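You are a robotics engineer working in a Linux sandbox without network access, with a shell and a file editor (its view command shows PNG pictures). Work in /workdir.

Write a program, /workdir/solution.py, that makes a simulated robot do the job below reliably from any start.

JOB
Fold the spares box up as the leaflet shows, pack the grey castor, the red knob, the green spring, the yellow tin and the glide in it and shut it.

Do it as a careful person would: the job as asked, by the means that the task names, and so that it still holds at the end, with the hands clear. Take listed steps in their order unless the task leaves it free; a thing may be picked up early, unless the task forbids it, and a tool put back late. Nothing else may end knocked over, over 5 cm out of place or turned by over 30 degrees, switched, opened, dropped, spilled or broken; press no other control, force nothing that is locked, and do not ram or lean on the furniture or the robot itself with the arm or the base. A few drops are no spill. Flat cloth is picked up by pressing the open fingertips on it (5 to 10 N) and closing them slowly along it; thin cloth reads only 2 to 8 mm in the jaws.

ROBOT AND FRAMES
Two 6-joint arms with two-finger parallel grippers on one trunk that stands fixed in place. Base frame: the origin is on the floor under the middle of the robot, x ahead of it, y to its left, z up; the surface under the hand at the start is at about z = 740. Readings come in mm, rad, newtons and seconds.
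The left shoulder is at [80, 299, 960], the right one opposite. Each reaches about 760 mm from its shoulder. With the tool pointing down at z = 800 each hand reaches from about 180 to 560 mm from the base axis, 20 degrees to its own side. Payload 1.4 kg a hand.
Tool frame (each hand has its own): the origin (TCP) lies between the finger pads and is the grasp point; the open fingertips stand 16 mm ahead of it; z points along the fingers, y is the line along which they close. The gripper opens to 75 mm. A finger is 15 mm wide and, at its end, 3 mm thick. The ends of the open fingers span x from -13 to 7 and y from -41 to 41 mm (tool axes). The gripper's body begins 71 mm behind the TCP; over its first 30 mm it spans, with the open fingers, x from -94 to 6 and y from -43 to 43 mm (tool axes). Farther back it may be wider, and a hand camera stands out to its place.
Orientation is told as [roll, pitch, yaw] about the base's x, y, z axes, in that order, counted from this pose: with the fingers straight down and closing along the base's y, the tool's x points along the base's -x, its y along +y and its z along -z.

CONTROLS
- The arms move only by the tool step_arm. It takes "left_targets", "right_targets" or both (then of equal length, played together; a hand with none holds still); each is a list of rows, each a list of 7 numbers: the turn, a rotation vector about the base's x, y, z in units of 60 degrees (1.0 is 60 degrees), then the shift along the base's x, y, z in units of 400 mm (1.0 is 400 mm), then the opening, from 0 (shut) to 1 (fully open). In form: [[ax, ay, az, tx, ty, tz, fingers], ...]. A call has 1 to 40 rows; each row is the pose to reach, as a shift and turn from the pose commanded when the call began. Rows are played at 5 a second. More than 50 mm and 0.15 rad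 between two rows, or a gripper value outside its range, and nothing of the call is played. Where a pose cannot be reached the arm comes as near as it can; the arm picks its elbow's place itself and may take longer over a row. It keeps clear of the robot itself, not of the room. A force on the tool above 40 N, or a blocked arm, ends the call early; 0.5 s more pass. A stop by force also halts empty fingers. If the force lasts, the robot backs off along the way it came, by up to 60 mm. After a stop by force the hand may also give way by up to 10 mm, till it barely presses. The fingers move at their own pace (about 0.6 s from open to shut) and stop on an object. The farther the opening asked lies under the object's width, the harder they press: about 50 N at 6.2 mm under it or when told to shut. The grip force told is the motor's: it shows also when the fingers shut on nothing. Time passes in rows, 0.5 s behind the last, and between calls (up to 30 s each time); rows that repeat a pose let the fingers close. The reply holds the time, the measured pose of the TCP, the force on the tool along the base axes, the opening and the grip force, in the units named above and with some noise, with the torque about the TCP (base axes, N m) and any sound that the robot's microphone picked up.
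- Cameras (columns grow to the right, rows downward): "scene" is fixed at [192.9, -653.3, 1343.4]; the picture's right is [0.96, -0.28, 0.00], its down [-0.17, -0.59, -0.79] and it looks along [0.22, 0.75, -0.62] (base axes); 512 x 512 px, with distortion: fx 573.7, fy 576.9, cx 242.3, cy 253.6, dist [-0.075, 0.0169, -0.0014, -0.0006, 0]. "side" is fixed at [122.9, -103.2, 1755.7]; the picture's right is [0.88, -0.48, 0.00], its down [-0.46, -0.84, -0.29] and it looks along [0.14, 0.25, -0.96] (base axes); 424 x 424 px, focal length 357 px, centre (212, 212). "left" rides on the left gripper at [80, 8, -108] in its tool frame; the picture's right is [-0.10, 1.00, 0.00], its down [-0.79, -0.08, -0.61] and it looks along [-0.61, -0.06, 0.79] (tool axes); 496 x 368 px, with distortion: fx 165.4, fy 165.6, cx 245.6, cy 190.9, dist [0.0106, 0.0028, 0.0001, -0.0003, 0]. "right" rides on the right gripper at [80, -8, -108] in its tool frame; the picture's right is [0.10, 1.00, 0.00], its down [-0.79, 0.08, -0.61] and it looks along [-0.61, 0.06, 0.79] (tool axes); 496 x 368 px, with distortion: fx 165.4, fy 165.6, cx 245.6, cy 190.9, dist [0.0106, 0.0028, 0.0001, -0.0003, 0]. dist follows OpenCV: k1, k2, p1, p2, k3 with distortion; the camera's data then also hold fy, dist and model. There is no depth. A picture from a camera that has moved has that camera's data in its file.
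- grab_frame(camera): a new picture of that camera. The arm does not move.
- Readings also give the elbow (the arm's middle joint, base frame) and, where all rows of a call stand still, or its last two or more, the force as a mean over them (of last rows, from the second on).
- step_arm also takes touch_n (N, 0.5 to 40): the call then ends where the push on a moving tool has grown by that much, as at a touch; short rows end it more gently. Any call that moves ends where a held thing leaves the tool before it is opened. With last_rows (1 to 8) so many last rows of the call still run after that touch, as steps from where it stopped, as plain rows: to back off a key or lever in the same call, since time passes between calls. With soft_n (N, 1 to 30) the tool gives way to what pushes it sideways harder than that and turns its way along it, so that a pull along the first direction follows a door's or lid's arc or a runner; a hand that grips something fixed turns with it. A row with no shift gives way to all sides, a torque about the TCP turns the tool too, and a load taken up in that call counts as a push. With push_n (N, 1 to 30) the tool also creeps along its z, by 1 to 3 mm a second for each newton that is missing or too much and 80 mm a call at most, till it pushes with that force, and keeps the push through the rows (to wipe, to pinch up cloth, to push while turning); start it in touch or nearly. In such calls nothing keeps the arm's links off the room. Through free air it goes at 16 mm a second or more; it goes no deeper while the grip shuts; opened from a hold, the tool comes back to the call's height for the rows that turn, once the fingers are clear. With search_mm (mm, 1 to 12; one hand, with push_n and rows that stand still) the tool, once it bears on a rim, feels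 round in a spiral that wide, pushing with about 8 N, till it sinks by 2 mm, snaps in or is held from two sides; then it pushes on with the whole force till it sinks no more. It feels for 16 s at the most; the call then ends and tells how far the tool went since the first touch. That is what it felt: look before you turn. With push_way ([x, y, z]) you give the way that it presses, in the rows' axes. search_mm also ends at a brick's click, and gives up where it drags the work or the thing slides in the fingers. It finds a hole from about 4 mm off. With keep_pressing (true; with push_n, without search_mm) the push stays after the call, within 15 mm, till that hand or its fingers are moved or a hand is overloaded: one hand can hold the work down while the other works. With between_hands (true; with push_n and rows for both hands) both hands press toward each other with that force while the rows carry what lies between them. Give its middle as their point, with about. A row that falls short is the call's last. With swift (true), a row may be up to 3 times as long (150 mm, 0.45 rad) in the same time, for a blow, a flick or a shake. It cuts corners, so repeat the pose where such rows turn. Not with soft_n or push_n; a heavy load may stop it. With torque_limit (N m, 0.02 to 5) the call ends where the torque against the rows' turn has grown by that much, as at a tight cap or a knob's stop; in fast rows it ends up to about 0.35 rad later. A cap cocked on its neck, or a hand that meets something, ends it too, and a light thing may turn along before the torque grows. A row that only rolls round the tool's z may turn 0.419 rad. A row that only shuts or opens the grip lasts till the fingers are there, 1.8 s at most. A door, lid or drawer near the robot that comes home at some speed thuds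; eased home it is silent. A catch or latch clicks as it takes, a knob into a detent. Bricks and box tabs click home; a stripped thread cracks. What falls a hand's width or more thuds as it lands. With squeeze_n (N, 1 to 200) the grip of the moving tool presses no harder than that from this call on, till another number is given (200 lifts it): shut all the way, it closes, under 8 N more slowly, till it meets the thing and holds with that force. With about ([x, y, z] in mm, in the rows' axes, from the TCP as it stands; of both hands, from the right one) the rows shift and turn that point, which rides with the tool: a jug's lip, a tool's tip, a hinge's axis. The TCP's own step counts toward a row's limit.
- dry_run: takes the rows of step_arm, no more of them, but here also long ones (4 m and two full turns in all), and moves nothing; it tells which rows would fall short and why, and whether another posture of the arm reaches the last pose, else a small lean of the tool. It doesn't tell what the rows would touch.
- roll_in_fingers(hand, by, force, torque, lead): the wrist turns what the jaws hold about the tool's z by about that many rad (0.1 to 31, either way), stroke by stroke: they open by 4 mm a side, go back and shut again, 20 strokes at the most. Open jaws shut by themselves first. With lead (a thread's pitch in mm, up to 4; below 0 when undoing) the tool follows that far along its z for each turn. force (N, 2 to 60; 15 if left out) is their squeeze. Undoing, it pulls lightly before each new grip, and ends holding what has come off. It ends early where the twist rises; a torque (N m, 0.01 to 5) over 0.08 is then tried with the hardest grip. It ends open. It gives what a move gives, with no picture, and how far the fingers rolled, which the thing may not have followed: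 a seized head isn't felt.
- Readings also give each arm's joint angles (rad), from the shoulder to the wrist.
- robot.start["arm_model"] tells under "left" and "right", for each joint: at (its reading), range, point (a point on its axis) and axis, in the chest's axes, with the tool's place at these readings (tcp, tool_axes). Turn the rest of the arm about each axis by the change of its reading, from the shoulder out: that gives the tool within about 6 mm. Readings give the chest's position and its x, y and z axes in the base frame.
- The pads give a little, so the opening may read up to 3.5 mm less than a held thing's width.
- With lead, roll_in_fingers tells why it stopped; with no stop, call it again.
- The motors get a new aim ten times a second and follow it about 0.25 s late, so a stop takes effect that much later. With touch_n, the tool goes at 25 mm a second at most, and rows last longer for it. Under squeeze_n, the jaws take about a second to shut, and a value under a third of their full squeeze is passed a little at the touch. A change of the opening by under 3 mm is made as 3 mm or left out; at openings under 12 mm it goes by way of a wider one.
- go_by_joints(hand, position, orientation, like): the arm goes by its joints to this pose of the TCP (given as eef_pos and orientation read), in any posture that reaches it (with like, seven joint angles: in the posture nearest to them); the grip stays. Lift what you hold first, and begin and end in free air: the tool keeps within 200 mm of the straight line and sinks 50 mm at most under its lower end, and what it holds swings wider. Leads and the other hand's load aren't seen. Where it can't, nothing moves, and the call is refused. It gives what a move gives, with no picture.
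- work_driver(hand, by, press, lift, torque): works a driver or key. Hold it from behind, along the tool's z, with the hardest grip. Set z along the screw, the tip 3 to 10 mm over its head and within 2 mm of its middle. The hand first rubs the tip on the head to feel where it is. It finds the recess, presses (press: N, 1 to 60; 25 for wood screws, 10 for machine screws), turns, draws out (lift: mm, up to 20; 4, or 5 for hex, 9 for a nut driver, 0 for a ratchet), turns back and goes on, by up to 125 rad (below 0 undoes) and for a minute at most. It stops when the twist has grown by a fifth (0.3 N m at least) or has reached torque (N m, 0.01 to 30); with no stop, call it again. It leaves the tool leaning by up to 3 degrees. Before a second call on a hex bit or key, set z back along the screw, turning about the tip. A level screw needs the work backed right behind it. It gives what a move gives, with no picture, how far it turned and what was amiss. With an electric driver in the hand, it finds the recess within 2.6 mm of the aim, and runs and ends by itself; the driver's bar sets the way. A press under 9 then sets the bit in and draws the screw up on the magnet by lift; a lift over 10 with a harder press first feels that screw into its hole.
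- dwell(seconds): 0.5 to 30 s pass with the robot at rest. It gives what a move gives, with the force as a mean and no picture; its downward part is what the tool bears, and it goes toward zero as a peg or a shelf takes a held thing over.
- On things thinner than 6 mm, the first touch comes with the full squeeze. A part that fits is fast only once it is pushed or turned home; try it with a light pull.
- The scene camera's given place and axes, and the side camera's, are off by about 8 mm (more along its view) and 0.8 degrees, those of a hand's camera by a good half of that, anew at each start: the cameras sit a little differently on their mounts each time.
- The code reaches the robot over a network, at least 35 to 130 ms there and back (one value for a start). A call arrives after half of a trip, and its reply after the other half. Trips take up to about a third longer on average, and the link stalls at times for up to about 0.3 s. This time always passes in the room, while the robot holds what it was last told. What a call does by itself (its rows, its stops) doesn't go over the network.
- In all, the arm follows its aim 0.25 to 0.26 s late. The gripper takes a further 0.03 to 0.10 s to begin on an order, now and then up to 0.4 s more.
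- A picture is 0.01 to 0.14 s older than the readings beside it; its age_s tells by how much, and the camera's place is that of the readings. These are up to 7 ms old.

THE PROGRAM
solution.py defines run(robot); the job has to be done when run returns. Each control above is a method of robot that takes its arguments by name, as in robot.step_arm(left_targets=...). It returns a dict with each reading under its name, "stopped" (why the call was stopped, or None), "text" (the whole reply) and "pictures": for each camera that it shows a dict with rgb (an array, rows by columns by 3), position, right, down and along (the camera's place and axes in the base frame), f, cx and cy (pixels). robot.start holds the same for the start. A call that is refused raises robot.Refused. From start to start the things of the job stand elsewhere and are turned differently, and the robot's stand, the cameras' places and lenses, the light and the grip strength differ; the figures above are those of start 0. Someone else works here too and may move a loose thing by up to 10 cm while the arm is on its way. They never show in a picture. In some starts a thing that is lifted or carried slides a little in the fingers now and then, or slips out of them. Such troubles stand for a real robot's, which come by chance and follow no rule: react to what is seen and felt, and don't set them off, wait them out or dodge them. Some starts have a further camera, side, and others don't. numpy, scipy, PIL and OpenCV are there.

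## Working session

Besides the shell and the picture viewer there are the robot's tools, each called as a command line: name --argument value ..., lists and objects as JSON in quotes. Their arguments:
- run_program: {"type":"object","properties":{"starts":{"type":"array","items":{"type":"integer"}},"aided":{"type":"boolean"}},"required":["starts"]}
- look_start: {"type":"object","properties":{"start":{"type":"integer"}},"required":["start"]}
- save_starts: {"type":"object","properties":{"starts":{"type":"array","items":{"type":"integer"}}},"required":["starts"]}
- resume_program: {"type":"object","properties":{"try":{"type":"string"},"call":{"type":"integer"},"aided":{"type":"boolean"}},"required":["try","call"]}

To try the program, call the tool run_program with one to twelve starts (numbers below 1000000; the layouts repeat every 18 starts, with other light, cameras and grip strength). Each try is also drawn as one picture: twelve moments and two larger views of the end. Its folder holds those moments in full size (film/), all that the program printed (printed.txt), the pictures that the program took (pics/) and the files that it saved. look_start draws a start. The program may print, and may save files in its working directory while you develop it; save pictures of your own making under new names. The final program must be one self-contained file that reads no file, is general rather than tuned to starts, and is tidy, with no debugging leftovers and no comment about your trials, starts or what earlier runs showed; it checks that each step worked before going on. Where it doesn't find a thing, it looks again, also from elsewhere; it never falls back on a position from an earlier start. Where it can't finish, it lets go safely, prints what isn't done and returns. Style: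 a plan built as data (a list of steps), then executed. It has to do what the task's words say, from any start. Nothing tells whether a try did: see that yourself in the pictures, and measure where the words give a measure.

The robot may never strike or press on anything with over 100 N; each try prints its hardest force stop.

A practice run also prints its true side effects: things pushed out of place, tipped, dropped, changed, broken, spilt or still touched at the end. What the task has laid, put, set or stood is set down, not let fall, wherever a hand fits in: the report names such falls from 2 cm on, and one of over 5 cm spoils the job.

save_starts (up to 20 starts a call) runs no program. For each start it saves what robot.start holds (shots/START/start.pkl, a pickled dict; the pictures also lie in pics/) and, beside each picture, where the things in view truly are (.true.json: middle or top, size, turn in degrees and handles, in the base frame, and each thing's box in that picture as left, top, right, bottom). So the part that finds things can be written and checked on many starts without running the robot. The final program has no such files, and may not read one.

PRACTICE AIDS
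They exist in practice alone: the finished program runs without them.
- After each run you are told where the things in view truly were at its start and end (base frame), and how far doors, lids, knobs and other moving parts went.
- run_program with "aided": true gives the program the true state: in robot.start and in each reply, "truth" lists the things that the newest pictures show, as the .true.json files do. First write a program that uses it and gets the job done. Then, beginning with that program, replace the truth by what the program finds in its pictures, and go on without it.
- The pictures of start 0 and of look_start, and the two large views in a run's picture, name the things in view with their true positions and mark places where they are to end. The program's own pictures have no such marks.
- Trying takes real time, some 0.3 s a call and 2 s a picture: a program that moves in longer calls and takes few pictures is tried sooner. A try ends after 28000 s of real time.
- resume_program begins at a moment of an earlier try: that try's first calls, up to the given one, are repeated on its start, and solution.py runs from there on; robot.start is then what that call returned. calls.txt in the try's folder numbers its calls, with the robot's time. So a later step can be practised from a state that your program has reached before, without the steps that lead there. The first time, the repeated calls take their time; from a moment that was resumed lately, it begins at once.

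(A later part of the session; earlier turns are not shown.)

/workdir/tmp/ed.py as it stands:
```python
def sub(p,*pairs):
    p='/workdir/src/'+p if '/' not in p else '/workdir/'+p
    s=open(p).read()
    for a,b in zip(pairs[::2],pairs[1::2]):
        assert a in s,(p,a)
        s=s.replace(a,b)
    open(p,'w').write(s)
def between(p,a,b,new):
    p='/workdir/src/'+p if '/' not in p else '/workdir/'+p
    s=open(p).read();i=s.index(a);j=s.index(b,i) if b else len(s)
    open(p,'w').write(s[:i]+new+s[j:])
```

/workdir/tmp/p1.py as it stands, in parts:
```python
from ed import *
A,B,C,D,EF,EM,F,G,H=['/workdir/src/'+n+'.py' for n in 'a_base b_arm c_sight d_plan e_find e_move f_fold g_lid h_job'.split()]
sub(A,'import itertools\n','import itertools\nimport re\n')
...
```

```bash
cd /workdir && cat src/f_fold.py
```

```text
from e_move import *
# ---------------------------------------------------------------- folding

FLAT = panel_frames({})
WINGS = ('left wing', 'right wing')
FRONT = ('front', 'top', 'inner')


def free_edge(name):
    """The middle and half the length of a panel's free edge, along its crease."""
    corners = apply(inverse(crease_frame(name)), vec(*PANELS[name].corners.T, 0))
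    ends = corners[corners[:, 0] > PANELS[name].width - 0.5, 1]
    return ends.mean(), np.ptp(ends) / 2


def outward(angle):
    """Direction of a panel that is folded by this angle, and the normal of its outer face."""
    c, s = np.cos(rad(angle)), np.sin(rad(angle))
    return vec(c, 0, s), vec(s, 0, -c)


def overhang(R):
    """By how many degrees the fingers lean over an edge that they push towards -x."""
    return np.degrees(np.arctan((stands_out(R, [-1, 0, 0], 25) - stands_out(R, [-1, 0, 0], 5)) / 21))


class Folder(Mover):
    """The strokes that fold the card."""

    def hinge(self, name):
        return self.belief.box() @ FLAT[name] @ crease_frame(name)

    def cracking(self, name):
        """One open finger pins the card beside a crease; the other grips the flap's edge and tips it up."""
        width, (middle, half) = PANELS[name].width, free_edge(name)
        span, lying = OPEN - 5, self.lying()

        def moves(arm, options):
            along, flip, lean, most = options.T
            F = self.hinge(name)

            def move(tilt, opening, height=0, down=0, inward=0, lift=0, **more):
                at = vec(np.where(lean * flip < 0, 5, -7) * (lean != 0), -flip * opening / 2, TIP[2])
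                R = spin(1, -rad(tilt)) @ spin(0, rad(lean)) @ hand(-90 * flip)
                return Move(F @ place(R, vec(width - span, along, HALF + height), at), opening,
                            times(F[:3, :3], vec(-inward, 0, -down)), F[:3, 1] * -lift * opening, at,
                            touches=lying, **more)

            press = arm.firmest(move(0, OPEN).pose, move(0, OPEN).at)
            cost = abs(along - middle) / 100 + abs(lean) / 20 + (19 - press) / 3 + (47 - most) / 25
            tips = [move(most * u, span, 0, press - k, 4 + 4 * k, 4 * k, grip=22)
                    for u, k in zip(np.linspace(0.06, 1, 10), np.minimum(1, np.arange(1, 11) / 4))]
            return [move(-3, OPEN, 50, cost=cost), move(-3, OPEN, 14, step=12), move(-3, OPEN, 0, step=3), move(-3, OPEN, 0, 8, lift=-3),
                    move(-3, OPEN, 0, press, lift=-3), move(-3, span, 0, press, 4, -3, grip=22, pause=5), *tips,
                    move(most, OPEN, 0, press - 4), move(0, OPEN), move(0, OPEN, 60)]

        if name == 'inner':
            return Stroke(grid(range(-24, 25, 12), (-1, 1), range(-24, 25, 8), [47]), moves)
        return Stroke(grid(middle + np.linspace(-1, 1, 5) * (half - 12), (-1, 1), range(-24, 25, 8), (27, 37, 47)), moves)

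    def crack(self, name):
        arm, moves, _ = self.begin(self.cracking(name))
        for retry in range(3):
            outwards = rigid(p=2.5 * retry * self.hinge(name)[:3, 0])
            *land, press, grip = [replace(m, pose=outwards @ m.pose, torque=m.torque * (1 + 2 * retry)) for m in moves[1:6]]
            self.follow(arm, land)
            self.play()
            self.note('touch', arm)
            self.follow(arm, [press, grip])
            self.play(squeeze_n=12)
            self.note('gripped', arm)
            if arm.width > 53 or retry == 2:
                break
            self.follow(arm, [replace(press, pause=2), land[1]])
        self.follow(arm, moves[6:-3])
        self.play()
        self.note('tipped', arm)
        self.follow(arm, moves[-3:-1])
        self.play()
        self.follow(arm, moves[-1:])
        self.play(squeeze_n=UNLIMITED)
        self.end(None)

    def pushing(self, root, name, folds, R, along, yields, overlap, share=0.85):
        """The shut fingers bear on a panel's edge or outer face while the crease `yields` gives way."""
        F, frames = self.hinge(root), panel_frames(self.belief.folds() | folds)
        to_root = inverse(frames[PANELS[root].parent] @ crease_frame(root))
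        panel, crease = (to_root @ frames[n] @ crease_frame(n) for n in (name, yields))
        angle = (np.degrees(np.arctan2(panel[2, 0], panel[0, 0])) + 90) % 360 - 90
        edge = apply(panel, [PANELS[name].width, 0, -HALF])
        way, normal = outward(np.maximum(angle, 90 + np.degrees(np.arcsin(R[..., 0, 2]))))
        tip = edge - (min(overlap, edge[2] + 1) if angle < 90 else overlap) * way + stands_out(R, -normal)[..., None] * normal + vec(0, along, 0)
        lever = edge - overlap * outward(angle)[0] * (angle > 85) - crease[:3, 3]
        slope = (np.degrees(np.arctan2(lever[2], lever[0])) + 90) % 360 - 90
        radial, across = outward(slope)
        need = share * crease_moment(yields, folds[yields] + 3, self.belief.folds()[yields]) / np.linalg.norm(lever)
        slant = np.clip(90 + overhang(R) - slope - 10, 0, 68)
        force = -need * (across + np.tan(rad(slant))[..., None] * radial)
        return Move(F @ place(R, tip), 0, times(F[:3, :3], force), folds=folds, touches=(name,), step=12)

    def folding_over(self, name, angle):
        """A raised flap is pushed over until it nearly lies on its neighbour, so that it springs back upright."""
        middle, half = free_edge(name)

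        def moves(arm, options):
            along, R = options.T[0], hand(*options.T[1:])
            rest, away = max(self.belief.folds()[name], 6), self.hinge(name)[:3, 0]
            path = [self.pushing(name, name, {name: a}, R, along, name, 14) for a in np.linspace(rest, angle, 9)]
            cost = abs(along - middle) / 150 + (np.maximum(overhang(R) + 5, 0) / 18) ** 2 + np.hypot(*options.T[2:]) / 80
            return [clear(path[0], 9 * away + 65 * UP, cost=cost), clear(path[0], 9 * away + 8 * UP, step=20),
                    clear(path[0], 9 * away, step=4), *path]

        options = grid(middle + np.linspace(-1, 1, 5) * (half - 12), range(-90, 91, 30), (-24, -12, 0, 12), (-20, 0, 20))
        return Stroke(options[overhang(hand(*options.T[1:])) < 24], moves)

    def drive(self, arm, holder, path, angles, lead=15):
        """Push along a path of moves no faster than the card follows; returns the angle that was reached."""
        tips = np.array([apply(move.pose, move.at) for move in path])
        reached, share, stuck = angles[0], 1.0, 0
        self.follow(arm, [replace(path[0], force=path[0].force / 2, step=3, pause=1)], holder)
        for tried in range(int(np.ptp(angles) / 8) + 6):
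            self.play()
            here = apply(arm.pose(), arm.at)
            now = np.argmin(np.linalg.norm(tips - here, axis=1) + 99 * (abs(angles - reached) > 60))
            gained, reached = angles[now] - reached, angles[now]
            self.note(f'   {reached:.0f} s{share:.1f} {np.round(apply(inverse(self.belief.box()), tips[now]))}', arm)
            stuck = (stuck + 1) * (gained < 2 and tried > 0)
            if reached > angles[-1] - 2 or stuck > 3:
                break
            if tried:
                share = np.clip(share + np.interp(gained / lead, [0.1, 0.6, 1, 1.5], [0.3, 0, 0, -0.3]), 0.4, 2.2)
            goal = np.argmin(abs(angles - reached - lead))
            stray = here - tips[now]
            stray *= np.interp(reached, [60, 90], [0.8, 0.3])
            ahead, force = tips[goal] + stray - here, share * path[goal].force
            soft = arm.softness(arm.plan, arm.at)
            scale = min(1, 26 / np.linalg.norm(force + np.linalg.solve(soft, ahead)), 90 / np.linalg.norm(ahead + soft @ force))
            pose = place(path[goal].pose[:3, :3], here + scale * ahead, arm.at)
            self.follow(arm, [replace(path[goal], pose=pose, force=scale * force, step=8)], holder)
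        self.play()
        self.note('*driven', arm)
        return reached

    def holding_for(self, name):
        """Where to hold the card while this flap is folded over."""
        def beside(work):
            return apply(crease_frame(name), [-90, work[0], 0])[:2]

        if name.endswith('side'):
            return self.holding(np.array([-55, -25, 5]) * PANELS[name].way[0], (-62, -30, 0, 30, 62), beside)
        if name == 'flap':
            return self.holding((-60, -30, 0, 30, 60), (160, 175, 190), beside)
        return self.holding(np.array([-60, -30, 0]) * PANELS[name].way[0], (142, 170, 200, 230, 260), beside)

    def fold_over(self, name, angle):
        arm, moves, holder = self.begin(self.folding_over(name, angle), self.holding_for(name))
        local, away = inverse(self.hinge(name)) @ moves[0].pose, self.hinge(name)[:3, 0]
        rest = max(self.belief.folds()[name], 6)

        def at(a, overlap=14, share=1.0):
            return self.pushing(name, name, {name: a}, local[:3, :3], apply(local, TIP)[1], name, overlap, share)

        self.follow(arm, moves[:3], holder)
        if rest < 22:
            angles, overlap = np.arange(rest, 62, 1.0), PANELS[name].width * np.sin(rad(rest)) + 1
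            reached = self.drive(arm, holder, [at(a, overlap) for a in angles], angles)
            rest = max(rest, rest_after(reached))
            self.follow(arm, [at((rest + reached) / 2, overlap, 0.3), clear(at(rest, overlap), 7 * away),
                              clear(at(rest), 7 * away, step=4)], holder)
        angles = np.arange(rest, angle + 1, 1.0)
        reached = self.drive(arm, holder, [at(a) for a in angles], angles)
        back = np.linspace(reached, rest_after(reached) - 8, 4)[1:]
        self.follow(arm, [*[at(a, share=u) for a, u in zip(back, (0.4, 0.15, 0))], clear(at(back[-1]), 8 * away + 45 * UP)], holder)
        self.play()
        self.end(holder)
        self.belief.expect_folds({name: rest_after(reached + 2)}, 6)

    def turning_ear(self, name, angle):
        """The ear is pinched from above and rolled round its upright crease, nearly on to the side wall."""
        s, t = PANELS[PANELS[name].parent].way[0], PANELS[name].way[1]

        def moves(arm, options):
            depth, flip, tilt, lean = options.T
            box, rest, back = self.belief.box(), self.belief.folds()[name], rest_after(angle)

            def move(a, opening=3, height=0, load=0.0, **more):
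                yaw = rad(90 * t + s * t * a)
                point = vec(96.6 * s + 41 * np.cos(yaw), 73.3 * t + 41 * np.sin(yaw), WALL - depth + height)
                force = load / 2 / 41 * s * t * vec(-np.sin(yaw), np.cos(yaw), 0)
                return Move(box @ place(spin(2, yaw) @ hand(flip, tilt, lean), point), opening, box[:3, :3] @ force,
                            load / 2 * s * t * UP, folds={name: a}, touches=(name,), grip=3 * (opening == 3), **more)

            cost = (20 - depth) / 30 + abs(tilt) / 100 + abs(lean) / 20
            return [move(rest, 40, 50, cost=cost), move(rest, 36, step=12), move(rest, pause=4),
                    *[move(a, load=crease_moment(name, a, rest)) for a in np.linspace(rest, angle, 9)[1:]],
                    move(angle, load=crease_moment(name, angle, rest), pause=6),
                    move((angle + back) / 2, load=60), move(back), move(back, 22, pause=2), move(back, 22, 50)]

        return Stroke(grid((14, 20), (0, 180), (-24, -12, 0, 12), (-9, 0, 9)), moves)

    def holding_anywhere(self):
        return self.holding((-50, 0, 50), (-165, -105, -40, 0, 40, 105, 165), lambda work: (0, 0))

    def ear_angle(self, name, arm):
        """How far an ear is turned, going by the place of the fingers that hold it."""
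        s, t = PANELS[PANELS[name].parent].way[0], PANELS[name].way[1]
        x, y, _ = apply(inverse(self.belief.box()) @ arm.pose(), TIP) * [s, t, 1] - [96.6, 73.3, 0]
        return (np.degrees(np.arctan2(-x, y)) + 90) % 360 - 90

    def turn_ear(self, name, angle):
        arm, moves, holder = self.begin(self.turning_ear(name, angle), self.holding_anywhere())
        for part in (moves[:3], moves[3:-4]):
            self.follow(arm, part)
            self.play()
            self.note('ear', arm)
            if arm.width < 1.0:
                raise Trouble(f'the {name} is not in the fingers')
        for more in (1.5, 2.0):
            if self.ear_angle(name, arm) < angle - 5:
                self.follow(arm, [replace(moves[-5], force=more * moves[-5].force, torque=more * moves[-5].torque)])
                self.play()
                self.note('ear more', arm)
        reached = min(self.ear_angle(name, arm) + 2, angle)
        self.follow(arm, moves[-4:])
        self.play()
        self.end(holder)
        self.belief.expect_folds({name: rest_after(reached)}, 3)

    def rolling_front(self):
        """One finger raises the front and rolls the inner wall over; then both squeeze the double wall at its foot."""
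        span = 52
        touches = (*FRONT, 'left tab', 'right tab', 'left front ear', 'right front ear', 'base')

        def moves(arm, options):
            along, flip, lean = options.T
            F, R = self.hinge('front'), spin(0, rad(lean)) @ hand(90 * flip)
            front, top, inner = rest = [max(self.belief.folds()[name], 0) for name in FRONT]

            def lift(angles, yields='front', overlap=16, share=0.85):
                move = self.pushing('front', 'inner', dict(zip(FRONT, angles)), R, along, yields, overlap, share)
                return replace(move, pose=rigid(p=F[:3, 0] * span / 2) @ move.pose, opening=span, touches=touches,
                               at=vec(0, flip * span / 2, TIP[2]), step=16)

            def straddle(angle, opening, height, down=0, **more):
                pose = place(R, vec(3 - opening / 2, along, height + stands_out(R, -UP, 4)))
                return Move(F @ pose, opening, -down * UP, folds=dict(zip(FRONT, (90, 90, angle))), touches=touches,
                            step=12, **more)

            first, away = lift(rest), F[:3, 0]
            path = [clear(first, 12 * away + 70 * UP, cost=abs(along) / 100 + abs(lean) / 25),
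                    clear(first, 12 * away + 8 * UP, step=20), clear(first, 12 * away, step=4), replace(first, step=4)]
            if front < 15:
                front, low = 22, lift((22, top, inner), overlap=8)
                path += [*[lift((a, top + 7, inner + 6), overlap=8) for a in (8, 18, 30, 42, 54)],
                         lift((36, top + 3, inner + 3), overlap=8, share=0.3), clear(low, 5 * away),
                         clear(lift((22, top, inner)), 5 * away, step=4)]
            return [*path, *[lift((a, top + 7, inner + 6)) for a in np.linspace(front + 8, 90, 6)],
                    *[lift((90, a, max(15, inner)), 'top') for a in (30, 45, 60, 75) if a > top + 7],
                    straddle(20, 46, 41, 3), straddle(33, 42, 30, 5), straddle(50, 39, 17, 7), straddle(60, 37, 4, 8, pause=1),
                    straddle(70, 28, 5), straddle(80, 19, 5), straddle(90, 10, 6, grip=10, pause=4),
                    straddle(90, 26, 8, pause=2), straddle(90, 26, 85)]

        return Stroke(grid((-20, 0, 20), (-1, 1), range(-24, 25, 8)), moves)

    def holding_base(self):
        return self.holding((-50, -25, 0, 25, 50), (15, 35, 55), lambda work: (0, 0))

    def roll_front(self):
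        arm, moves, holder = self.begin(self.rolling_front(), self.holding_base())
        sink, squeeze, self.clicks = moves[-6], moves[-5:-2], 0
        self.follow(arm, moves[:-6], holder)
        for attempt in range(4):
            for down in (8, 13, 18):
                self.follow(arm, [replace(sink, force=-down * UP)], holder)
                self.play()
                self.note('*sunk', arm)
                if apply(arm.pose(), TIP)[2] < apply(sink.pose, TIP)[2] + 6 - 2 * attempt:
                    break
            self.follow(arm, squeeze, holder)
            self.play()
            self.note('*rolled', arm)
            if arm.width < 13:
                break
        self.follow(arm, moves[-2:], holder)
        self.play()
        self.end(holder)
        self.belief.expect_folds(dict.fromkeys(FRONT, 90), 2)

    def press_tabs(self, along):
        """Press on the double wall's top, so that the tabs at its foot go into their slots."""
        arm, moves, _ = self.begin(self.holding([along], [-71], None, on_wall=True))
        self.follow(arm, moves)
        arm.wait(3)
        self.play()
        self.note('*pressed', arm)
        arm.rise(40)
        self.play()
        self.end(None)
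```

```bash
cd /workdir && cat src/g_lid.py src/h_job.py
```

```text
from f_fold import *


class Lidder(Folder):
    def lifting_lid(self):
        """A wing is pinched and led up, so that the lid no longer lies on the table."""
        def moves(arm, options):
            s, along, flip, lean, slip = options.T
            folds, box = self.belief.folds(), self.belief.box()

            def move(back, lid, opening=3, height=0, up=0, **more):
                bent = {'back': back, 'lid': lid}
                frames = panel_frames(folds | bent)
                wings = np.array([frames[name] @ crease_frame(name) for name in WINGS])
                F = box @ wings[(s > 0) * 1] @ rigid(spin(1, np.pi / 2))
                pose = F @ place(spin(0, rad(s * (lean - slip * (back + lid)))) @ hand(90 * flip), vec(0, s * along, 26 + height))
                return Move(pose, opening, up * (box @ frames['lid'])[:3, 2], folds=bent, touches=WINGS,
                            grip=3 * (opening == 3), **more)

            rest = rest_after(52)
            return [move(0, 0, 34, 50, cost=abs(lean + 30) / 40 + slip), move(0, 0, 34, step=12), move(0, 0, pause=3),
                    move(14, 8, up=2), move(33, 11, up=2.5), move(52, 12, up=2.5, pause=8),
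                    move(rest, 1), move(rest, 1, 30, pause=2), move(rest, 1, 30, 50)]

        return Stroke(grid((-1, 1), (190, 205, 220), (-1, 1), (-40, -30, -20, -10), (0, 0.25, 0.5)), moves)

    def tray_hold(self):
        return self.holding((-50, -25, 0, 25, 50), (-30, -10, 15), lambda work: (0, 15), leans=(0, 28, 38))

    def lift_lid(self):
        arm, moves, holder = self.begin(self.lifting_lid(), self.tray_hold())
        self.follow(arm, moves[1:3], holder)
        self.play(squeeze_n=10)
        self.note('wing', arm)
        self.follow(arm, moves[3:6], holder)
        self.play()
        self.note('*lifted', arm)
        self.follow(arm, moves[6:-1], holder)
        self.play()
        self.follow(arm, moves[-1:], holder)
        self.play(squeeze_n=UNLIMITED)
        self.end(holder)
        self.belief.expect_folds({'back': rest_after(52), 'lid': 1}, 5)

    def on_lid(self, R, along, back, lid, deepest=80, share=1.0):
        """The shut fingers bear on the lid from behind, the nearer its crease the farther it has come over."""
        overlap = np.interp(back + lid, [70, 115], [28, deepest])
        move = self.pushing('back', 'lid', {'back': back, 'lid': lid}, R, along, 'back' if back < 89 else 'lid', overlap, share)
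        return replace(move, touches=('lid', 'flap'), step=20)

    def swinging_lid(self, last, deepest):
        """The lid is pushed until the back wall stands, and on until the lid's crease is at `last`."""
        folds = self.belief.folds()
        start, upright = np.array([folds['back'], folds['lid']]), np.array([90, min(last, 22 + folds['lid'])])
        path = [*np.linspace(start, upright, 7), *np.linspace(upright, (90, last), 3)[1:]]

        def moves(arm, options):
            along, R = options.T[0], hand(*options.T[1:])
            away, pushes = self.hinge('back')[:3, 0], [self.on_lid(R, along, *angles, deepest) for angles in path]
            cost = abs(along) / 100 + abs(options.T[3]) / 80 + (overhang(R) + 25) ** 2 / 2000
            return [clear(pushes[0], 40 * away + 55 * UP, cost=cost), clear(pushes[0], 34 * away, step=15),
                    replace(pushes[0], step=5), *pushes[1:]]

        options = grid((-30, 0, 30), range(-90, 91, 30), (-42, -30, -18), (-20, 0, 20))
        return Stroke(options[overhang(hand(*options.T[1:])) < 5], moves)

    def raise_back(self):
        arm, moves, holder = self.begin(self.swinging_lid(22, 28), self.tray_hold())
        self.follow(arm, moves[1:], holder)
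        arm.wait(8)
        self.play()
        self.note('*back up', arm)
        self.follow(arm, [replace(move, force=move.force * u) for move, u in zip(moves[-3:4:-1], (0.6, 0.3, 0, 0))], holder)
        arm.go(rigid(p=20 * self.hinge('back')[:3, 0] + 60 * UP) @ arm.plan)
        self.play()
        self.end(holder)
        self.belief.expect_folds({'back': 44, 'lid': 6}, 6)

    def tucking(self, lid):
        """The side of the shut fingers folds the flap until its edge hangs just inside the front wall."""
        folds = self.belief.folds() | {'back': 90, 'lid': lid}

        def moves(arm, options):
            along, R, box = options.T[0], hand(*options.T[1:]), self.belief.box()
            forward = np.array([0, 1.0, 0])

            def move(flap):
                frame = panel_frames(folds | {'flap': flap})['flap'] @ crease_frame('flap')
                edge = apply(frame, [PANELS['flap'].width, 0, -HALF])
                tip = edge + vec(along, -stands_out(R, forward, 26), -24)
                need = 0.5 + crease_moment('flap', flap, folds['flap']) / (frame[2, 3] - edge[2])
                return Move(box @ place(R, tip), 0, need * box[:3, 1], folds=folds | {'flap': flap}, step=6,
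                            touches=('flap', 'lid', 'top', 'inner', 'front'))

            path = [move(flap) for flap in np.linspace(min(folds['flap'], 60), 98, 5)]
            cost = abs(along) / 60 + ((overhang(spin(2, np.pi / 2) @ R) - 4) / 10) ** 2 + abs(options.T[2]) / 60
            return [clear(path[0], -28 * box[:3, 1], cost=cost, touches=()), *path]

        return Stroke(grid((-30, 0, 30), range(-135, 181, 45), (-15, 0, 15), (0, 9, 18, 27)), moves)

    def steer(self, paths):
        """Play the arms' moves one by one, each time pushing the harder the farther a hand has stayed behind."""
        extra = dict.fromkeys(paths, 0.0)
        for moves in zip(*paths.values()):
            for arm, move in zip(paths, moves):
                size = np.linalg.norm(move.force)
                self.follow(arm, [replace(move, force=move.force / size * np.clip(size + extra[arm], -4, 19))])
            self.play()
            for arm, move in zip(paths, moves):
                way = move.force / np.linalg.norm(move.force)
                lag = way @ (apply(arm.plan, arm.at) - apply(arm.pose(), arm.at))
                extra[arm] += 0.8 * lag / max(way @ arm.softness(arm.plan, arm.at) @ way, 0.5)
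                self.note('#' * (arm is list(paths)[0]) + f'steer {[round(v) for k, v in move.folds.items() if k in ("lid", "flap")]}', arm)

    def shut_lid(self):
        hold = self.holding((-40, 0, 40), (-71,), lambda work: (0, -71), on_wall=True, leans=(32, 42))
        arm, moves, tucker = self.begin(self.swinging_lid(38, 80), hold)
        local, box = inverse(self.hinge('back')) @ moves[0].pose, self.belief.box()

        def at(lid, share=0.6):
            return self.on_lid(local[:3, :3], apply(local, TIP)[1], 90, lid, share=share)

        self.follow(arm, moves[1:], tucker)
        self.play()
        ready, *tuck = self.tucking(57).moves(*self.chosen(self.tucking(57), arms=[tucker])[:2])
        tucker.go(tucker.plan).go(rigid(p=-45 * box[:3, 1] + 25 * UP) @ tucker.plan).go(ready.pose)
        self.play()
        still, last = replace(ready, force=0.01 * box[:3, 1]), tuck[-1]
        self.steer({arm: [at(50), at(57), at(57), *[at(57, share) for share in np.linspace(0.6, 1, 6)], *[at(lid, 1.3) for lid in (63, 69, 75, 81, 86)]],
                    tucker: [still] * 3 + tuck + [last] + [replace(last, force=last.force * u) for u in (1, 1, 0.7, 0.3, 0.1)]})
        tucker.go(ready.pose)
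        self.play()
        self.steer({arm: [at(90, 1.4), at(92, 1.6), at(92, 1.6)]})
        arm.rise(70)
        self.play()
        self.end(None)
        self.belief.expect_folds({'back': 88, 'lid': 93, 'flap': 85}, 3)
from g_lid import *
# ---------------------------------------------------------------- the job


def guesses(angles):
    return [dict(zip(angles, row)) for row in grid(*angles.values())]


class Job(Lidder):
    """The steps of the plan. Each does the next thing that its goal still needs and says whether the goal is met."""

    doubts = ()
    surveyed = False

    def named(self, name):
        """The model's name of a panel on the far or near side."""
        far, near = ('right', 'left') if np.cos(self.belief.x[2]) > 0 else ('left', 'right')
        return name.replace('far', far).replace('near', near)

    def angle(self, name):
        return self.belief.folds()[name]

    def check(self):
        self.inspect(self.doubts)

    def find_things(self):
        self.survey()
        self.surveyed = True
        return True

    def stand_up(self, name, over, least):
        """Fold a flap so far over that it springs back to at least this angle."""
        name = self.named(name)
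        if self.angle(name) >= least:
            return True

        def strokes(job):
            cost = job.choose(job.cracking(name))[0] if job.angle(name) < 7 else 0
            job.belief.expect_folds({name: max(job.angle(name), 14)}, 1)
            return cost if cost == np.inf else cost / 2 + job.choose(job.folding_over(name, over), job.holding_for(name))[0]

        self.make_room(strokes, 2.9)
        ears = [ear for ear in CREASES if PANELS[ear].parent == name and ear.endswith('ear')]
        self.doubts = [guesses({name: range(0, 125, 5)}), *[guesses({ear: range(-45, 1, 5)}) for ear in ears]]
        if self.angle(name) < 7:
            self.crack(name)
        else:
            self.fold_over(name, min(max(over, self.angle(name) + 78), 172))
        self.check()
        return self.angle(name) >= least

    def loosen_front(self):
        """Tip the front's free edge off the table while there is room for that."""
        self.make_room(lambda job: job.choose(job.cracking('inner'))[0], 1.5)
        self.doubts = [[{'top': a, 'inner': a * 0.6} for a in range(0, 20, 2)]]
        self.crack('inner')
        self.check()
        return self.angle('top') + self.angle('inner') / 2 > 4

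    def ear_turn(self, name):
        """The cost of turning an ear in, in one go or two, and how far to turn it first."""
        rest, hold = self.angle(name), self.holding_anywhere()
        best = self.choose(self.turning_ear(name, 162), hold)[0] - 0.5, 162
        for first in (90, 130, 55) if best[0] > 2.4 and rest < 15 else ():
            cost = self.choose(self.turning_ear(name, first), hold)[0]
            if cost < best[0]:
                self.belief.x[Belief.FOLDS[CREASES.index(name)]] = rest_after(first)
                best = min(best, (max(cost, self.choose(self.turning_ear(name, 162), hold)[0]), first))
                self.belief.x[Belief.FOLDS[CREASES.index(name)]] = rest
        return best

    def turn_in(self, name):
        name = self.named(name)
        self.make_room(lambda job: job.ear_turn(name)[0], 2.9)
        self.doubts = [guesses({name: range(-45, 70, 8)})]
        self.turn_ear(name, self.ear_turn(name)[1])
        return self.angle(name) > 80

    def build_front(self):
        if self.angle('front') < 80 or self.angle('top') + self.angle('inner') < 150:
            self.make_room(lambda job: job.choose(job.rolling_front(), job.holding_base())[0], 2.4)
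            self.doubts = [[dict(zip(FRONT, (front, *bends))) for front in range(0, 60, 8)
                            for bends in ((8, 5), (22, 8), (36, 14), (46, 32), (68, 32))]]
            self.roll_front()
            self.check()
            return False
        for along in (0, -50, 50):
            if self.clicks < 2:
                self.press_tabs(along)
        self.check()
        return self.clicks > 0 and self.angle('front') > 80

    def stand_back(self):
        self.doubts = [guesses({'back': range(0, 70, 5), 'lid': (0, 6, 12)})]
        if self.angle('back') < 10:
            self.make_room(lambda job: job.choose(job.lifting_lid(), job.tray_hold())[0], 3)
            self.lift_lid()
        else:
            self.raise_back()
        self.check()
        return self.angle('back') > 35

    def put_in(self, name, slot):
        self.doubts = ()
        if self.spares[name].pose is None:
            self.find_loose()
        if not self.in_box(name):
            self.pack(name, slot)
        elif name not in self.packed:
            self.packed.append(name)
        return True

    def close_up(self):
        self.doubts = [guesses({'back': range(35, 91, 8), 'lid': range(0, 91, 10), 'flap': (35, 55)})]
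        self.shut_lid()
        self.check()
        return self.angle('back') + self.angle('lid') > 168

    def let_go(self):
        """Set down what is carried, take the hands off the work and draw them back."""
        for arm in self.arms:
            arm.rows = []
            if arm.load and arm.width > 4:
                self.travel(arm, shift(0, 0, 60) @ arm.load.pose).go(arm.load.pose, step=8).wait(2)
                self.play()
            arm.load, arm.bulk = None, 0.0
            arm.go(arm.pose()).wait(3, min(arm.width + 20, OPEN) if arm.width > 1 else 0)
        self.play(squeeze_n=UNLIMITED)
        for arm in 2 * sorted(self.arms, key=lambda arm: -arm.plan[2, 3]):
            try:
                self.back_off(arm)
            except Trouble as trouble:
                print(f'backing off: {trouble}')
        for arm in sorted(self.arms, key=lambda arm: arm.side * arm.plan[1, 3]):
            self.park(arm)

    def back_off(self, arm):
        """A short move, upwards if it can, that gains most room from the work and the other arm."""
        ways = grid((-30, 0, 30), (-30, 0, 30), (0, 20, 45))
        q = arm.joints(rigid(p=ways * np.linspace(0.25, 1, 4)[:, None, None]) @ arm.plan)
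        room = np.array([self.clearances(arm, each, arm.width) for each in q])
        cost = np.exp(-np.clip(room, -4, 3)).sum((0, 2)) + np.linalg.norm(ways - 20 * UP, axis=1) / 200
        arm.go(rigid(p=ways[cost.argmin()]) @ arm.plan, step=10)
        self.play()

    def recover(self):
        """After a trouble: hands off, and a fresh look at the box and the spares."""
        self.let_go()
        if self.surveyed:
            self.belief.loosen(6)
            self.check()
        if self.surveyed and self.handling:
            self.find_loose()

    def find_loose(self):
        lenses = self.views(self.FIRST_VIEWS)
        self.fit(lenses)
        self.seek([name for name in self.spares if name not in self.packed], lenses)
        self.handling = False


@dataclass
class Step:
    what: str
    action: callable
    arguments: tuple = ()


PLAN = [Step('find the blank and the spares', Job.find_things),
        Step('fold the far side wall up', Job.stand_up, ('far side', 152, 84)),
        Step('fold the near side wall up', Job.stand_up, ('near side', 152, 84)),
        Step('lift the edge of the front', Job.loosen_front),
        *[Step(f'turn the {ear} ear in', Job.turn_in, (ear + ' ear',)) for ear in ('far front', 'far back', 'near front', 'near back')],
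        Step('raise the front and roll the inner wall in till its tabs click', Job.build_front),
        Step('fold the far wing up', Job.stand_up, ('far wing', 168, 87)),
        Step('fold the near wing up', Job.stand_up, ('near wing', 168, 87)),
        Step('fold the flap up', Job.stand_up, ('flap', 108, 48)),
        Step('raise the back wall', Job.stand_back),
        *[Step(f'pack the {name}', Job.put_in, (name, slot)) for name, slot in (
            ('grey castor', (-33, 28, 120)), ('red knob', (0, -28, 0)), ('green spring', (55, -28, 0)),
            ('yellow tin', (37, 34, 0)), ('glide', (-55, -27, 0)))],
        Step('shut the lid', Job.close_up)]


def perform(job, step, tries=7):
    """Work at a step until its goal is met; says whether it was."""
    for _ in range(tries):
        try:
            if step.action(job, *step.arguments):
                return True
        except Trouble as trouble:
            print(f'{step.what}: {trouble}')
            try:
                job.recover()
            except Trouble as again:
                print(f'looking again: {again}')
    return False


def run(robot):
    job = Job(robot)
    for number, step in enumerate(PLAN):
        if not perform(job, step):
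            print('Not done: ' + '; '.join(step.what for step in PLAN[number:]))
            break
    try:
        job.let_go()
    except Trouble as trouble:
        print(f'drawing back: {trouble}')
```

```bash
cd /workdir && cat dev/harness.py; cat tmp/K.sh tmp/L.sh tmp/pic.py tmp/offall.py; cat tmp/sol_062.py
```

```text
import sys; sys.path.insert(0,'/workdir/src')
import pickle,glob,time,os,traceback
from h_job import *
np.set_printoptions(precision=1,suppress=True,linewidth=160)
def draw(lens,frames,scale=2):
    im=cv2.resize(np.clip(lens.image[...,::-1],0,255).astype('u1'),None,fx=scale,fy=scale,interpolation=cv2.INTER_CUBIC)
    P=edge_points(frames);P=P[P[:,2]>20];P=P[cast(frames,P/P[:,2:])>P[:,2]-1]
    for u in (lens.pixels(P) if len(P) else []): cv2.circle(im,tuple(np.clip(np.round((u+.5)*scale-.5),-9999,9999).astype(int)),1,(255,0,0),-1)
    return im
SHORT=lambda k:k[11:].replace('left ','L').replace('right ','R').replace(' wall','').replace('wall ','').replace('lid ','').replace('front ear','fe').replace('back ear','be')
I=lambda v:np.round(v).astype(int)
yaw_of=lambda T:np.degrees(np.arctan2(T[1,0],T[0,0]))
class DevMixin:
    calls=0;truth={};verbose=True;now=0;echo=False;quiet=False;watch=None;seen={}
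    def log(s,*a):
        if s.quiet: return
        t=' '.join(map(str,(s.calls,*a)))
        if s.echo: print(t)
        if s.echo!='only':
            with open('log.txt','a') as f: f.write(t+'\n')
    def call(s,control,**kw):
        r=getattr(s.robot,control)(**kw);s.calls+=1
        if 'truth' in r and control=='grab_frame':
            s.truth=dict(s.truth,**{t['name']:t for t in r['truth']})
        if control!='grab_frame':
            s.truth={}
            extra=[l for l in r['text'].split('\n') if l and not l.startswith(('time_s','left_','right_','chest','left joints allow','right joints allow','stops so far'))]
            if extra or r['stopped']: s.log('!!',str(r['stopped'])[:90],*([str(extra)[:230]] if not r['stopped'] else [(a,I(r[a+'_force']),np.round(r[a+'_joint angles'],2).tolist()) for a in ('left','right') if a in r['stopped']]))
            s.now=r['time_s']
        return r
    def picture(s,arm):
        lens=super().picture(arm);lens.n=s.calls;return lens
    def fit(s,lenses):
        x0=s.belief.x.copy();see=Belief.see_card;sh=[]
        def spy(b,l): sh.append(see(b,l));return sh[-1]
        Belief.see_card=spy
        try: ok=super().fit(lenses)
        finally: Belief.see_card=see
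        for lens in lenses:
            V=inverse(lens.pose)@s.belief.box()
            cv2.imwrite(f'v{lens.n:03d}.jpg',draw(lens,{k:V@T for k,T in panel_frames(s.belief.folds()).items()}))
        s.log('  fit',ok,[l.n for l in lenses],['%.2f'%v for v in sh],'d',(s.belief.x-x0)[:3]*[1,1,57.3]);return ok
    def chosen(s,stroke,hold=None,arms=None):
        t=time.time();c,ch=s.choose(stroke,hold,arms)
        s.log('choose',stroke.moves.__qualname__.split('.')[1],round(c,2),*((ch[0].name,ch[1],ch[2]) if ch else ()),f'{time.time()-t:.1f}s')
        if ch is None: raise Trouble('no room for the hands')
        return ch
    def plan_carry(s,name,*a):
        t=time.time();c=super().plan_carry(name,*a);s.log('plan_carry',name,c[0].name,c[1],len(c[2].options),f'{time.time()-t:.1f}s');return c
    def route(s,arm,goal,opening):
        t=time.time();r=super().route(arm,goal,opening);t=time.time()-t
        if t>2.5 or r is None or getattr(s,'routes',0): s.log('route',arm.name,r and [(len(l),*I(chain(arm.side,l[-1])[2][:3,3]).tolist()) for l in r],f'{t:.1f}s')
        return r
    def drive(s,*a,**k):
        n=s.calls;r=super().drive(*a,**k);s.log('  drive',round(a[3][0]),'->',round(r),'of',round(a[3][-1]),s.calls-n,'calls');return r
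    def telling_views(s,arm,creases):
        t=time.time();r=super().telling_views(arm,creases);T=inverse(s.belief.box())@r[0];s.log('  view',arm.name,len(r),I(T[:3,3]),round(yaw_of(T@rigid(DOWN))),f'{time.time()-t:.1f}s');return r
    def effort(s,strokes,goal,without=()):
        c=super().effort(strokes,goal,without);s.efforts.append('%.0f,%.0f,%.0f:%.1f%s'%(*goal*[1,1,57.3],c,'*'*len(without)));return c
    def make_room(s,strokes,easy):
        s.efforts=[];t=time.time()
        try: super().make_room(strokes,easy)
        finally: s.log('room',len(s.efforts),*(s.efforts if len(s.efforts)<7 else s.efforts[:3]+s.efforts[-3:]),f'{time.time()-t:.0f}s')
    def slide(s,way):
        s.log('slide',*[I(w*[1,1,57.3]) for w in way]);super().slide(way)
    def set_aside(s,name,*a):
        s.log('aside',name);super().set_aside(name,*a)
    def sight(s,arm,name):
        match=Spare.match;sc=[]
        def spy(sp,lens,*a,**k):
            r=match(sp,lens,*a,**k);sc.append('%.2f'%r[0]);cv2.imwrite(f's{lens.n:03d}.jpg',np.clip(lens.image[...,::-1],0,255).astype('u1'));return r
        Spare.match=spy
        try: d=super().sight(arm,name)
        finally: Spare.match=match;s.log('  score',*sc)
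        s.log('  sight',name,'%.1f'%d,s.spare_error(name));return d
    def spare_error(s,name):
        t=s.truth.get(name+' wheels' if 'castor' in name else name);b=s.truth.get('spares box');p=s.spares[name].pose
        if p is None: return 'none'
        o=f'{I(p[:2,3])}/{yaw_of(p):.0f}'
        if t: o+=f" true {I(t['centre'])}"
        if name in s.truth: o+=f"/{(s.truth[name]['yaw']+90):.0f} tilt {s.truth[name]['tilt']}"
        return o
    def inspect(s,guesses=()):
        try: return super().inspect(guesses)
        finally: s.log('B',s.believed());s.log('T',s.true('scene',*['side']*('side' in s.robot.start['pictures'])) if s.aided else '')
    def turn_ear(s,*a):
        super().turn_ear(*a);s.log('B',s.believed());s.log('T',s.true('scene',*['side']*('side' in s.robot.start['pictures']),'left','right') if s.aided else '')
    def check_load(s,arm,name):
        s.log('  load',arm.width);super().check_load(arm,name)
    @property
    def aided(s): return 'truth' in s.robot.start
    def true(s,*cams):
        for c in cams*s.aided: s.call('grab_frame',camera=c)
        T=dict(s.truth);b=T.get('spares box',{})
        for side in ('left','right'):
            e=T.get(f'spares box {side} front ear',T.get(f'spares box {side} back ear'))
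            if b and e and f'spares box {side} side' not in T:
                p=spin(2,-rad(b['yaw']))@(np.array(e['centre'])-b['centre'])
                if abs(e['now'])<5: T[f'spares box {side} side~']={'now':np.degrees(np.arctan2(p[2],abs(p[0])-96.6))}
        return ' '.join(map(str,[*I(b.get('centre',[0,0])[:2]),b.get('yaw'),*(['tilt',b['tilt']] if b.get('tilt') else []),*[f"{SHORT(k)}={t['now']:.0f}" for k,t in sorted(T.items()) if k.startswith('spares') and 'now' in t and abs(t['now'])>=.8]]))
    def believed(s):
        x=s.belief.x;return f'{x[0]:.0f} {x[1]:.0f} {np.degrees(x[2]):.1f} '+' '.join(sorted(f"{SHORT('spares box '+k)}={v:.0f}" for k,v in s.belief.folds().items() if abs(v)>1.8))
    def note(s,what,arm):
        B=s.belief.box()
        s.log(what,I(apply(inverse(B)@arm.pose(),arm.at)),'plan',I(apply(inverse(B)@arm.plan,arm.at)),'w%.1f'%arm.width,I(B[:3,:3].T@arm.push[:3]),'F',I(-B[:3,:3].T@arm.force),s.true(arm.name,'scene') if what[0]=='*' else s.true('scene') if what[0]=='#' else '')
    def save(s):
        d={k:v for k,v in s.__dict__.items() if k!='robot'};pickle.dump(d,open(f'state{s.calls}.pkl','wb'))
    @classmethod
    def resume(cls,robot,run,call):
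        s=cls.__new__(cls);s.__dict__=pickle.load(open(glob.glob(f'/workdir/runs/{run}*/state{call}.pkl')[0],'rb'));s.robot=robot;return s
    def work(s,first=None,last=99,tries=7,limit=999,stop=(0,1,2)):
        t0=time.time()
        for k in range(getattr(s,'step',0) if first is None else first,min(last+1,len(PLAN))):
            step=PLAN[k];s.step=k;s.save();s.log('=====',k,step.what,'t=%.0f'%s.now,'real=%.0f'%(time.time()-t0))
            for _ in range(tries):
                try:
                    if getattr(s,step.action.__name__)(*step.arguments): break
                except Exception as e:
                    s.log('TROUBLE' if isinstance(e,Trouble) else 'CRASH',str(e)[:70],[f'{x.name}:{x.lineno}' for x in traceback.extract_tb(e.__traceback__)][1:6])
                    try: s.recover()
                    except Exception as e: s.log('TROUBLE again',e,[f'{x.name}:{x.lineno}' for x in traceback.extract_tb(e.__traceback__)][1:6])
                if time.time()-t0>limit*60: break
            else:
                s.log('FAILED');print('failed at',k,step.what)
                if k in stop: break
            if time.time()-t0>limit*60: s.log('TIMEUP');print('time up at',k);break
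            if k==0:
                for n in s.spares: s.log(n,s.spare_error(n))
        s.step=k+1;s.save();s.let_go();s.log('END',s.true('scene'))
class Dev(DevMixin,Job): pass
class Fake:
    """offline robot: goes where it is told"""
    class Refused(Exception): pass
    def __init__(s):
        s.start={'pictures':pickle.load(open('/workdir/shots/0/start.pkl','rb'))['pictures']}
        for n,side in (('left',1),('right',-1)):
            s.start.update({n+'_orientation':[0,0,0],n+'_eef_pos':[300,320*side,946],n+'_force':[0,0,0],n+'_width':75})
class Trace:
    """plays a few moves at a time and logs both hands"""
    every=1;tracing=False;cam='scene'
    def follow(s,arm,moves,holder=None):
        if not s.tracing: return super().follow(arm,moves,holder)
        for k in range(0,len(moves),s.every):
            super().follow(arm,moves[k:k+s.every],holder);s.play(**getattr(s,'opts',{}))
            B=s.belief.box();tip=lambda a:apply(inverse(B)@a.pose(),a.at);bead=lambda a:apply(a.foot(a.calibration),arm_beads(a.side,a.bent_joints()+a.calibration[:6],a.width))
            m=moves[k:k+s.every][-1];o=s.other(arm)
            s.log([round(v) for v in m.folds.values()],I(tip(arm)),I(tip(arm)-apply(inverse(B)@arm.plan,arm.at)),'w%.0f'%arm.width,'F',I(-B[:3,:3].T@arm.force),I(B[:3,:3].T@arm.push[:3]),*(('H',I(tip(o)),I(-B[:3,:3].T@o.force),'g%.0f'%arm_gap(bead(arm),bead(o)[None])[0]) if o.push.any() else ()),s.true(s.cam if s.cam else arm.name).replace('.0',''))
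class TDev(Trace,Dev): pass
def brief(f):
    def g(robot):
        try: f(robot)
        except Exception as e:
            print('EXC',repr(e)[:200],[f'{x.name}:{x.lineno}' for x in traceback.extract_tb(e.__traceback__)][1:9])
    return g
#!/bin/bash
# K.sh RUN from to width : key lines
bash /workdir/tmp/L.sh $1 "= $2 " 400 | sed "/===== $3 /q" | grep -v -E '^[0-9]+ (view|fit \[|slide \[.*plan|score|load|plan_c|choose set|room 1 |[0-9]+ s[0-9])' | sed -E 's/ [0-9.]+s$//; s/\[[a-z_]+:[0-9]+,.*\]$//; s/the commanded pose.*//; s/ real=.*//' | cut -c1-${4:-140}
#!/bin/bash
# L.sh RUN [from-pattern]
for d in /workdir/runs/$1*; do echo "## $(basename $d)"; sed -n "/${2:-= 1 }/,\$p" $d/log.txt | sed "s/'//g;s/  */ /g;s/\[ /[/g;s/\.\]/]/g;s/\. / /g;s/fit True/fit/;s/ d \[-\?0[.0-9]* -\?0[.0-9]* -\?0[.0-9]*\]//" | cut -c1-${3:-170}; done
import sys;sys.path.insert(0,'/workdir/dev')
from harness import *
import json
from PIL import Image
def picture(run,call):
    d=glob.glob(f'/workdir/runs/{run}*')[0]
    grabs=[int(l.split()[0]) for l in open(d+'/calls.txt') if 'grab_frame' in l]
    fs=sorted(glob.glob(d+'/pics/*.png'),key=lambda f:int(os.path.basename(f).split('_')[0]));fs=[f for f in fs if not os.path.basename(f).startswith('000')]
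    assert len(fs)==len(grabs),(len(fs),len(grabs))
    f=fs[grabs.index(call)];p=json.load(open(f[:-3]+'json'));p['rgb']=np.array(Image.open(f))[...,:3];p['cam']=f.split('_')[-1][:-4];return p
def state(run,call):
    d=glob.glob(f'/workdir/runs/{run}*')[0]
    ns=sorted(int(os.path.basename(f)[5:-4]) for f in glob.glob(d+'/state*.pkl'));n=max([k for k in ns if k<=call and k>0] or [ns[1]])
    J=Dev.resume(None,run,n);J.echo='only';return J
def lens_of(J,run,call):
    p=picture(run,call);arm=[a for a in J.arms if a.name==p['cam']][0]
    lens=Lens(p,J.gains[arm],arm);arm.told=lens.pose@inverse(MOUNT[arm.name]);arm.push=np.zeros(6);lens.bent=arm.bent_joints();lens.pose=J.belief.camera(lens,J.belief.x)
    lens.hide(J.shapes(arm,arm.joints(arm.pose()),75)[0],RADII,SHELF);lens.n=call
    return lens
import sys; sys.path.insert(0,'/workdir/dev')
from harness import *
W=pickle.load(open('/workdir/tmp/worlds.pkl','rb'))
class O(Dev):
    rows=0;echo='only'
    def play(s,**k):
        s.rows+=max(len(a.rows) for a in s.arms)+2.5;s.now=s.rows/5
        for a in s.arms:
            a.rows=[];a.aim=a.last_row;a.width=max(a.opening,2)+10*(a.opening==48);a.told=chain(a.side,a.aim_joints(a.q,a.push*0,a.at))[2]
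        s.clicks+=2
    def look(s,arm): s.rows+=5
    def picture(s,arm): return None
    def fit(s,l): return True
    def note(s,*a): pass
    def save(s): pass
    def place_leaflet(s): pass
    def sight(s,*a): return 0
    def check_load(s,*a): pass
    def inspect(s,g=()):
        n=len(s.view_box([name for guesses in g for name in guesses[0]]))
        if n<2: s.log('VIEWS',n)
    def ear_angle(s,*a): return 170
    def roll_front(s): s.tiny=1;super().roll_front();s.tiny=0
    def crack_w(s): pass
    def recover(s): s.let_go()
    def drive(s,arm,holder,path,angles,lead=0): s.follow(arm,path[::12]+path[-1:],holder);s.play();return angles[-1]
    def crack(s,n): super().crack(n);s.belief.expect_folds({'top':8,'inner':5} if n=='inner' else {n:14},1)
    def fold_over(s,n,a):
        super().fold_over(n,a)
        if n.endswith('side'): s.belief.expect_folds({n:90,n[:-4]+'front ear':-22,n[:-4]+'back ear':-22},1)
        if n.endswith('wing'): s.belief.expect_folds({n:96},1)
    def shut_lid(s): super().shut_lid();s.belief.expect_folds({'back':88,'lid':93,'flap':85},1)
    def survey(s):
        w=s.world;s.spares=make_spares();s.belief.x[:3]=w['box'];s.obstacles=[moved(LEAFLET,w['leaflet'])]
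        for n in s.spares: s.spares[n].pose=w['spares'][n]
        o=apply(s.belief.box(),edge_points(panel_frames({})));s.first_edge,s.middle=o[:,0].min(),o[:,1].mean()
        s.log('views',len(s.views(s.FIRST_VIEWS)),len(s.views(s.CLOSE_VIEWS)),len(s.views(s.MORE_VIEWS)))
if __name__=='__main__':
    for i in sys.argv[1].split(','):
        J=O(Fake());J.world=W[int(i)];t=time.time();print('#####',i);J.work(tries=3,last=int(sys.argv[2]) if len(sys.argv)>2 else 99);print('cpu',round(time.time()-t))
import sys; sys.path.insert(0,'/workdir/dev')
from harness import *
@brief
def run(robot):
    Dev(robot).work(tries=5,limit=62)
```

```bash
cd /workdir/tmp && sed -i "s#A,B,C,D,EF,EM,F,G,H=\['/workdir/src/'+n+'.py' for n#A,B,C,D,EF,EM,F,G,H=[n+'.py' for n#" p1.py && python3 p1.py && cd ../src && python3 -c "import h_job" && ls /workdir /workdir/runs | head -80; ls /workdir/runs/062_start21*
```

```text
/workdir:
dev
pics
runs
shots
solution.py
src
start0
tmp

/workdir/runs:
002_start0
003_start0
004_start0
005_start3
006_start6
007_start13
008_start13
009_start13
010_start13
011_start13
012_start13
012_start3
013_start13
014_start13
015_start13
016_start13
017_start13
018_start13
019_start13
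020_start4
021_start4
022_start4
023_start4
024_start4
025_start4
026_start4
027_start4
028_start4
029_start4
030_start4
031_start4
032_start4
033_start4
034_start4
035_start4
036_start4
037_start4
038_start4
039_start4
040_start4
041_start4
042_start4
043_start4
044_start4
045_start4
046_start4
047_start4
048_start4
049_start4
050_start4
051_start4
052_start4
053_start4
054_start4
055_start4
056_start4
057_start0
057_start1
057_start2
057_start3
057_start4
057_start5
057_start6
057_start7
057_start8
058_start10
058_start11
058_start12
058_start13
calls.txt
film
film.png
log.txt
pics
printed.txt
s086.jpg
s088.jpg
s096.jpg
s1012.jpg
s623.jpg
s625.jpg
s627.jpg
s659.jpg
s661.jpg
s669.jpg
s843.jpg
s845.jpg
s853.jpg
s855.jpg
s857.jpg
s865.jpg
s867.jpg
s869.jpg
s877.jpg
s880.jpg
s882.jpg
s891.jpg
s932.jpg
s934.jpg
s943.jpg
solution.py
state0.pkl
state1112.pkl
state171.pkl
state185.pkl
state201.pkl
state278.pkl
state307.pkl
state336.pkl
state36.pkl
state471.pkl
state621.pkl
state761.pkl
state799.pkl
state84.pkl
state840.pkl
state853.pkl
state865.pkl
state877.pkl
state929.pkl
v003.jpg
v004.jpg
v007.jpg
v008.jpg
v011.jpg
v012.jpg
v015.jpg
v016.jpg
v019.jpg
v020.jpg
v023.jpg
v024.jpg
v027.jpg
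v028.jpg
v031.jpg
v032.jpg
v035.jpg
v036.jpg
v039.jpg
v046.jpg
v049.jpg
v053.jpg
v057.jpg
v078.jpg
v082.jpg
v086.jpg
v088.jpg
v093.jpg
v096.jpg
v099.jpg
v100.jpg
v1000.jpg
v1003.jpg
v1004.jpg
v1007.jpg
v1008.jpg
v1012.jpg
v1021.jpg
v1024.jpg
v1029.jpg
v1030.jpg
v1033.jpg
v1034.jpg
v1037.jpg
v1038.jpg
v1041.jpg
v1042.jpg
v1045.jpg
v1046.jpg
v1049.jpg
v1050.jpg
v1053.jpg
v1054.jpg
v1057.jpg
v1058.jpg
v1061.jpg
v1062.jpg
v1065.jpg
v1066.jpg
v1069.jpg
v1070.jpg
v1073.jpg
v1074.jpg
v1083.jpg
v1086.jpg
v1091.jpg
v1092.jpg
v1095.jpg
v1096.jpg
v1099.jpg
v1100.jpg
v1103.jpg
v1104.jpg
v1107.jpg
v1108.jpg
v1111.jpg
v1112.jpg
v114.jpg
v117.jpg
v121.jpg
v128.jpg
v131.jpg
v135.jpg
v139.jpg
v166.jpg
v169.jpg
v173.jpg
v180.jpg
v183.jpg
v187.jpg
v191.jpg
v204.jpg
v208.jpg
v218.jpg
v222.jpg
v234.jpg
v238.jpg
v250.jpg
v259.jpg
v262.jpg
v266.jpg
v270.jpg
v280.jpg
v284.jpg
v294.jpg
v299.jpg
v310.jpg
v314.jpg
v324.jpg
v328.jpg
v338.jpg
v342.jpg
v359.jpg
v362.jpg
v367.jpg
v371.jpg
v382.jpg
v385.jpg
v389.jpg
v395.jpg
v402.jpg
v409.jpg
v412.jpg
v417.jpg
v423.jpg
v430.jpg
v440.jpg
v443.jpg
v447.jpg
v453.jpg
v460.jpg
v466.jpg
v469.jpg
v473.jpg
v480.jpg
v484.jpg
v488.jpg
v492.jpg
v511.jpg
v515.jpg
v521.jpg
v525.jpg
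v545.jpg
v549.jpg
v555.jpg
v559.jpg
v579.jpg
v583.jpg
v589.jpg
v593.jpg
v615.jpg
v619.jpg
v623.jpg
v625.jpg
v627.jpg
v638.jpg
v642.jpg
v647.jpg
v648.jpg
v651.jpg
v652.jpg
v655.jpg
v656.jpg
v659.jpg
v661.jpg
v666.jpg
v669.jpg
v672.jpg
v673.jpg
v687.jpg
v690.jpg
v695.jpg
v696.jpg
v708.jpg
v711.jpg
v715.jpg
v722.jpg
v725.jpg
v729.jpg
v733.jpg
v756.jpg
v759.jpg
v763.jpg
v770.jpg
v773.jpg
v777.jpg
v781.jpg
v794.jpg
v797.jpg
v801.jpg
v805.jpg
v815.jpg
v818.jpg
v822.jpg
v827.jpg
v835.jpg
v838.jpg
v843.jpg
v845.jpg
v850.jpg
v853.jpg
v855.jpg
v857.jpg
v862.jpg
v865.jpg
v867.jpg
v869.jpg
v874.jpg
v877.jpg
v880.jpg
v882.jpg
v888.jpg
v891.jpg
v900.jpg
v903.jpg
v908.jpg
v909.jpg
v912.jpg
v913.jpg
v916.jpg
v917.jpg
v920.jpg
v921.jpg
v924.jpg
v925.jpg
v928.jpg
v929.jpg
v932.jpg
v934.jpg
v940.jpg
v943.jpg
v953.jpg
v956.jpg
v961.jpg
v962.jpg
v965.jpg
v966.jpg
v969.jpg
v970.jpg
v979.jpg
v982.jpg
v987.jpg
v988.jpg
v991.jpg
v992.jpg
v995.jpg
v996.jpg
v999.jpg
```

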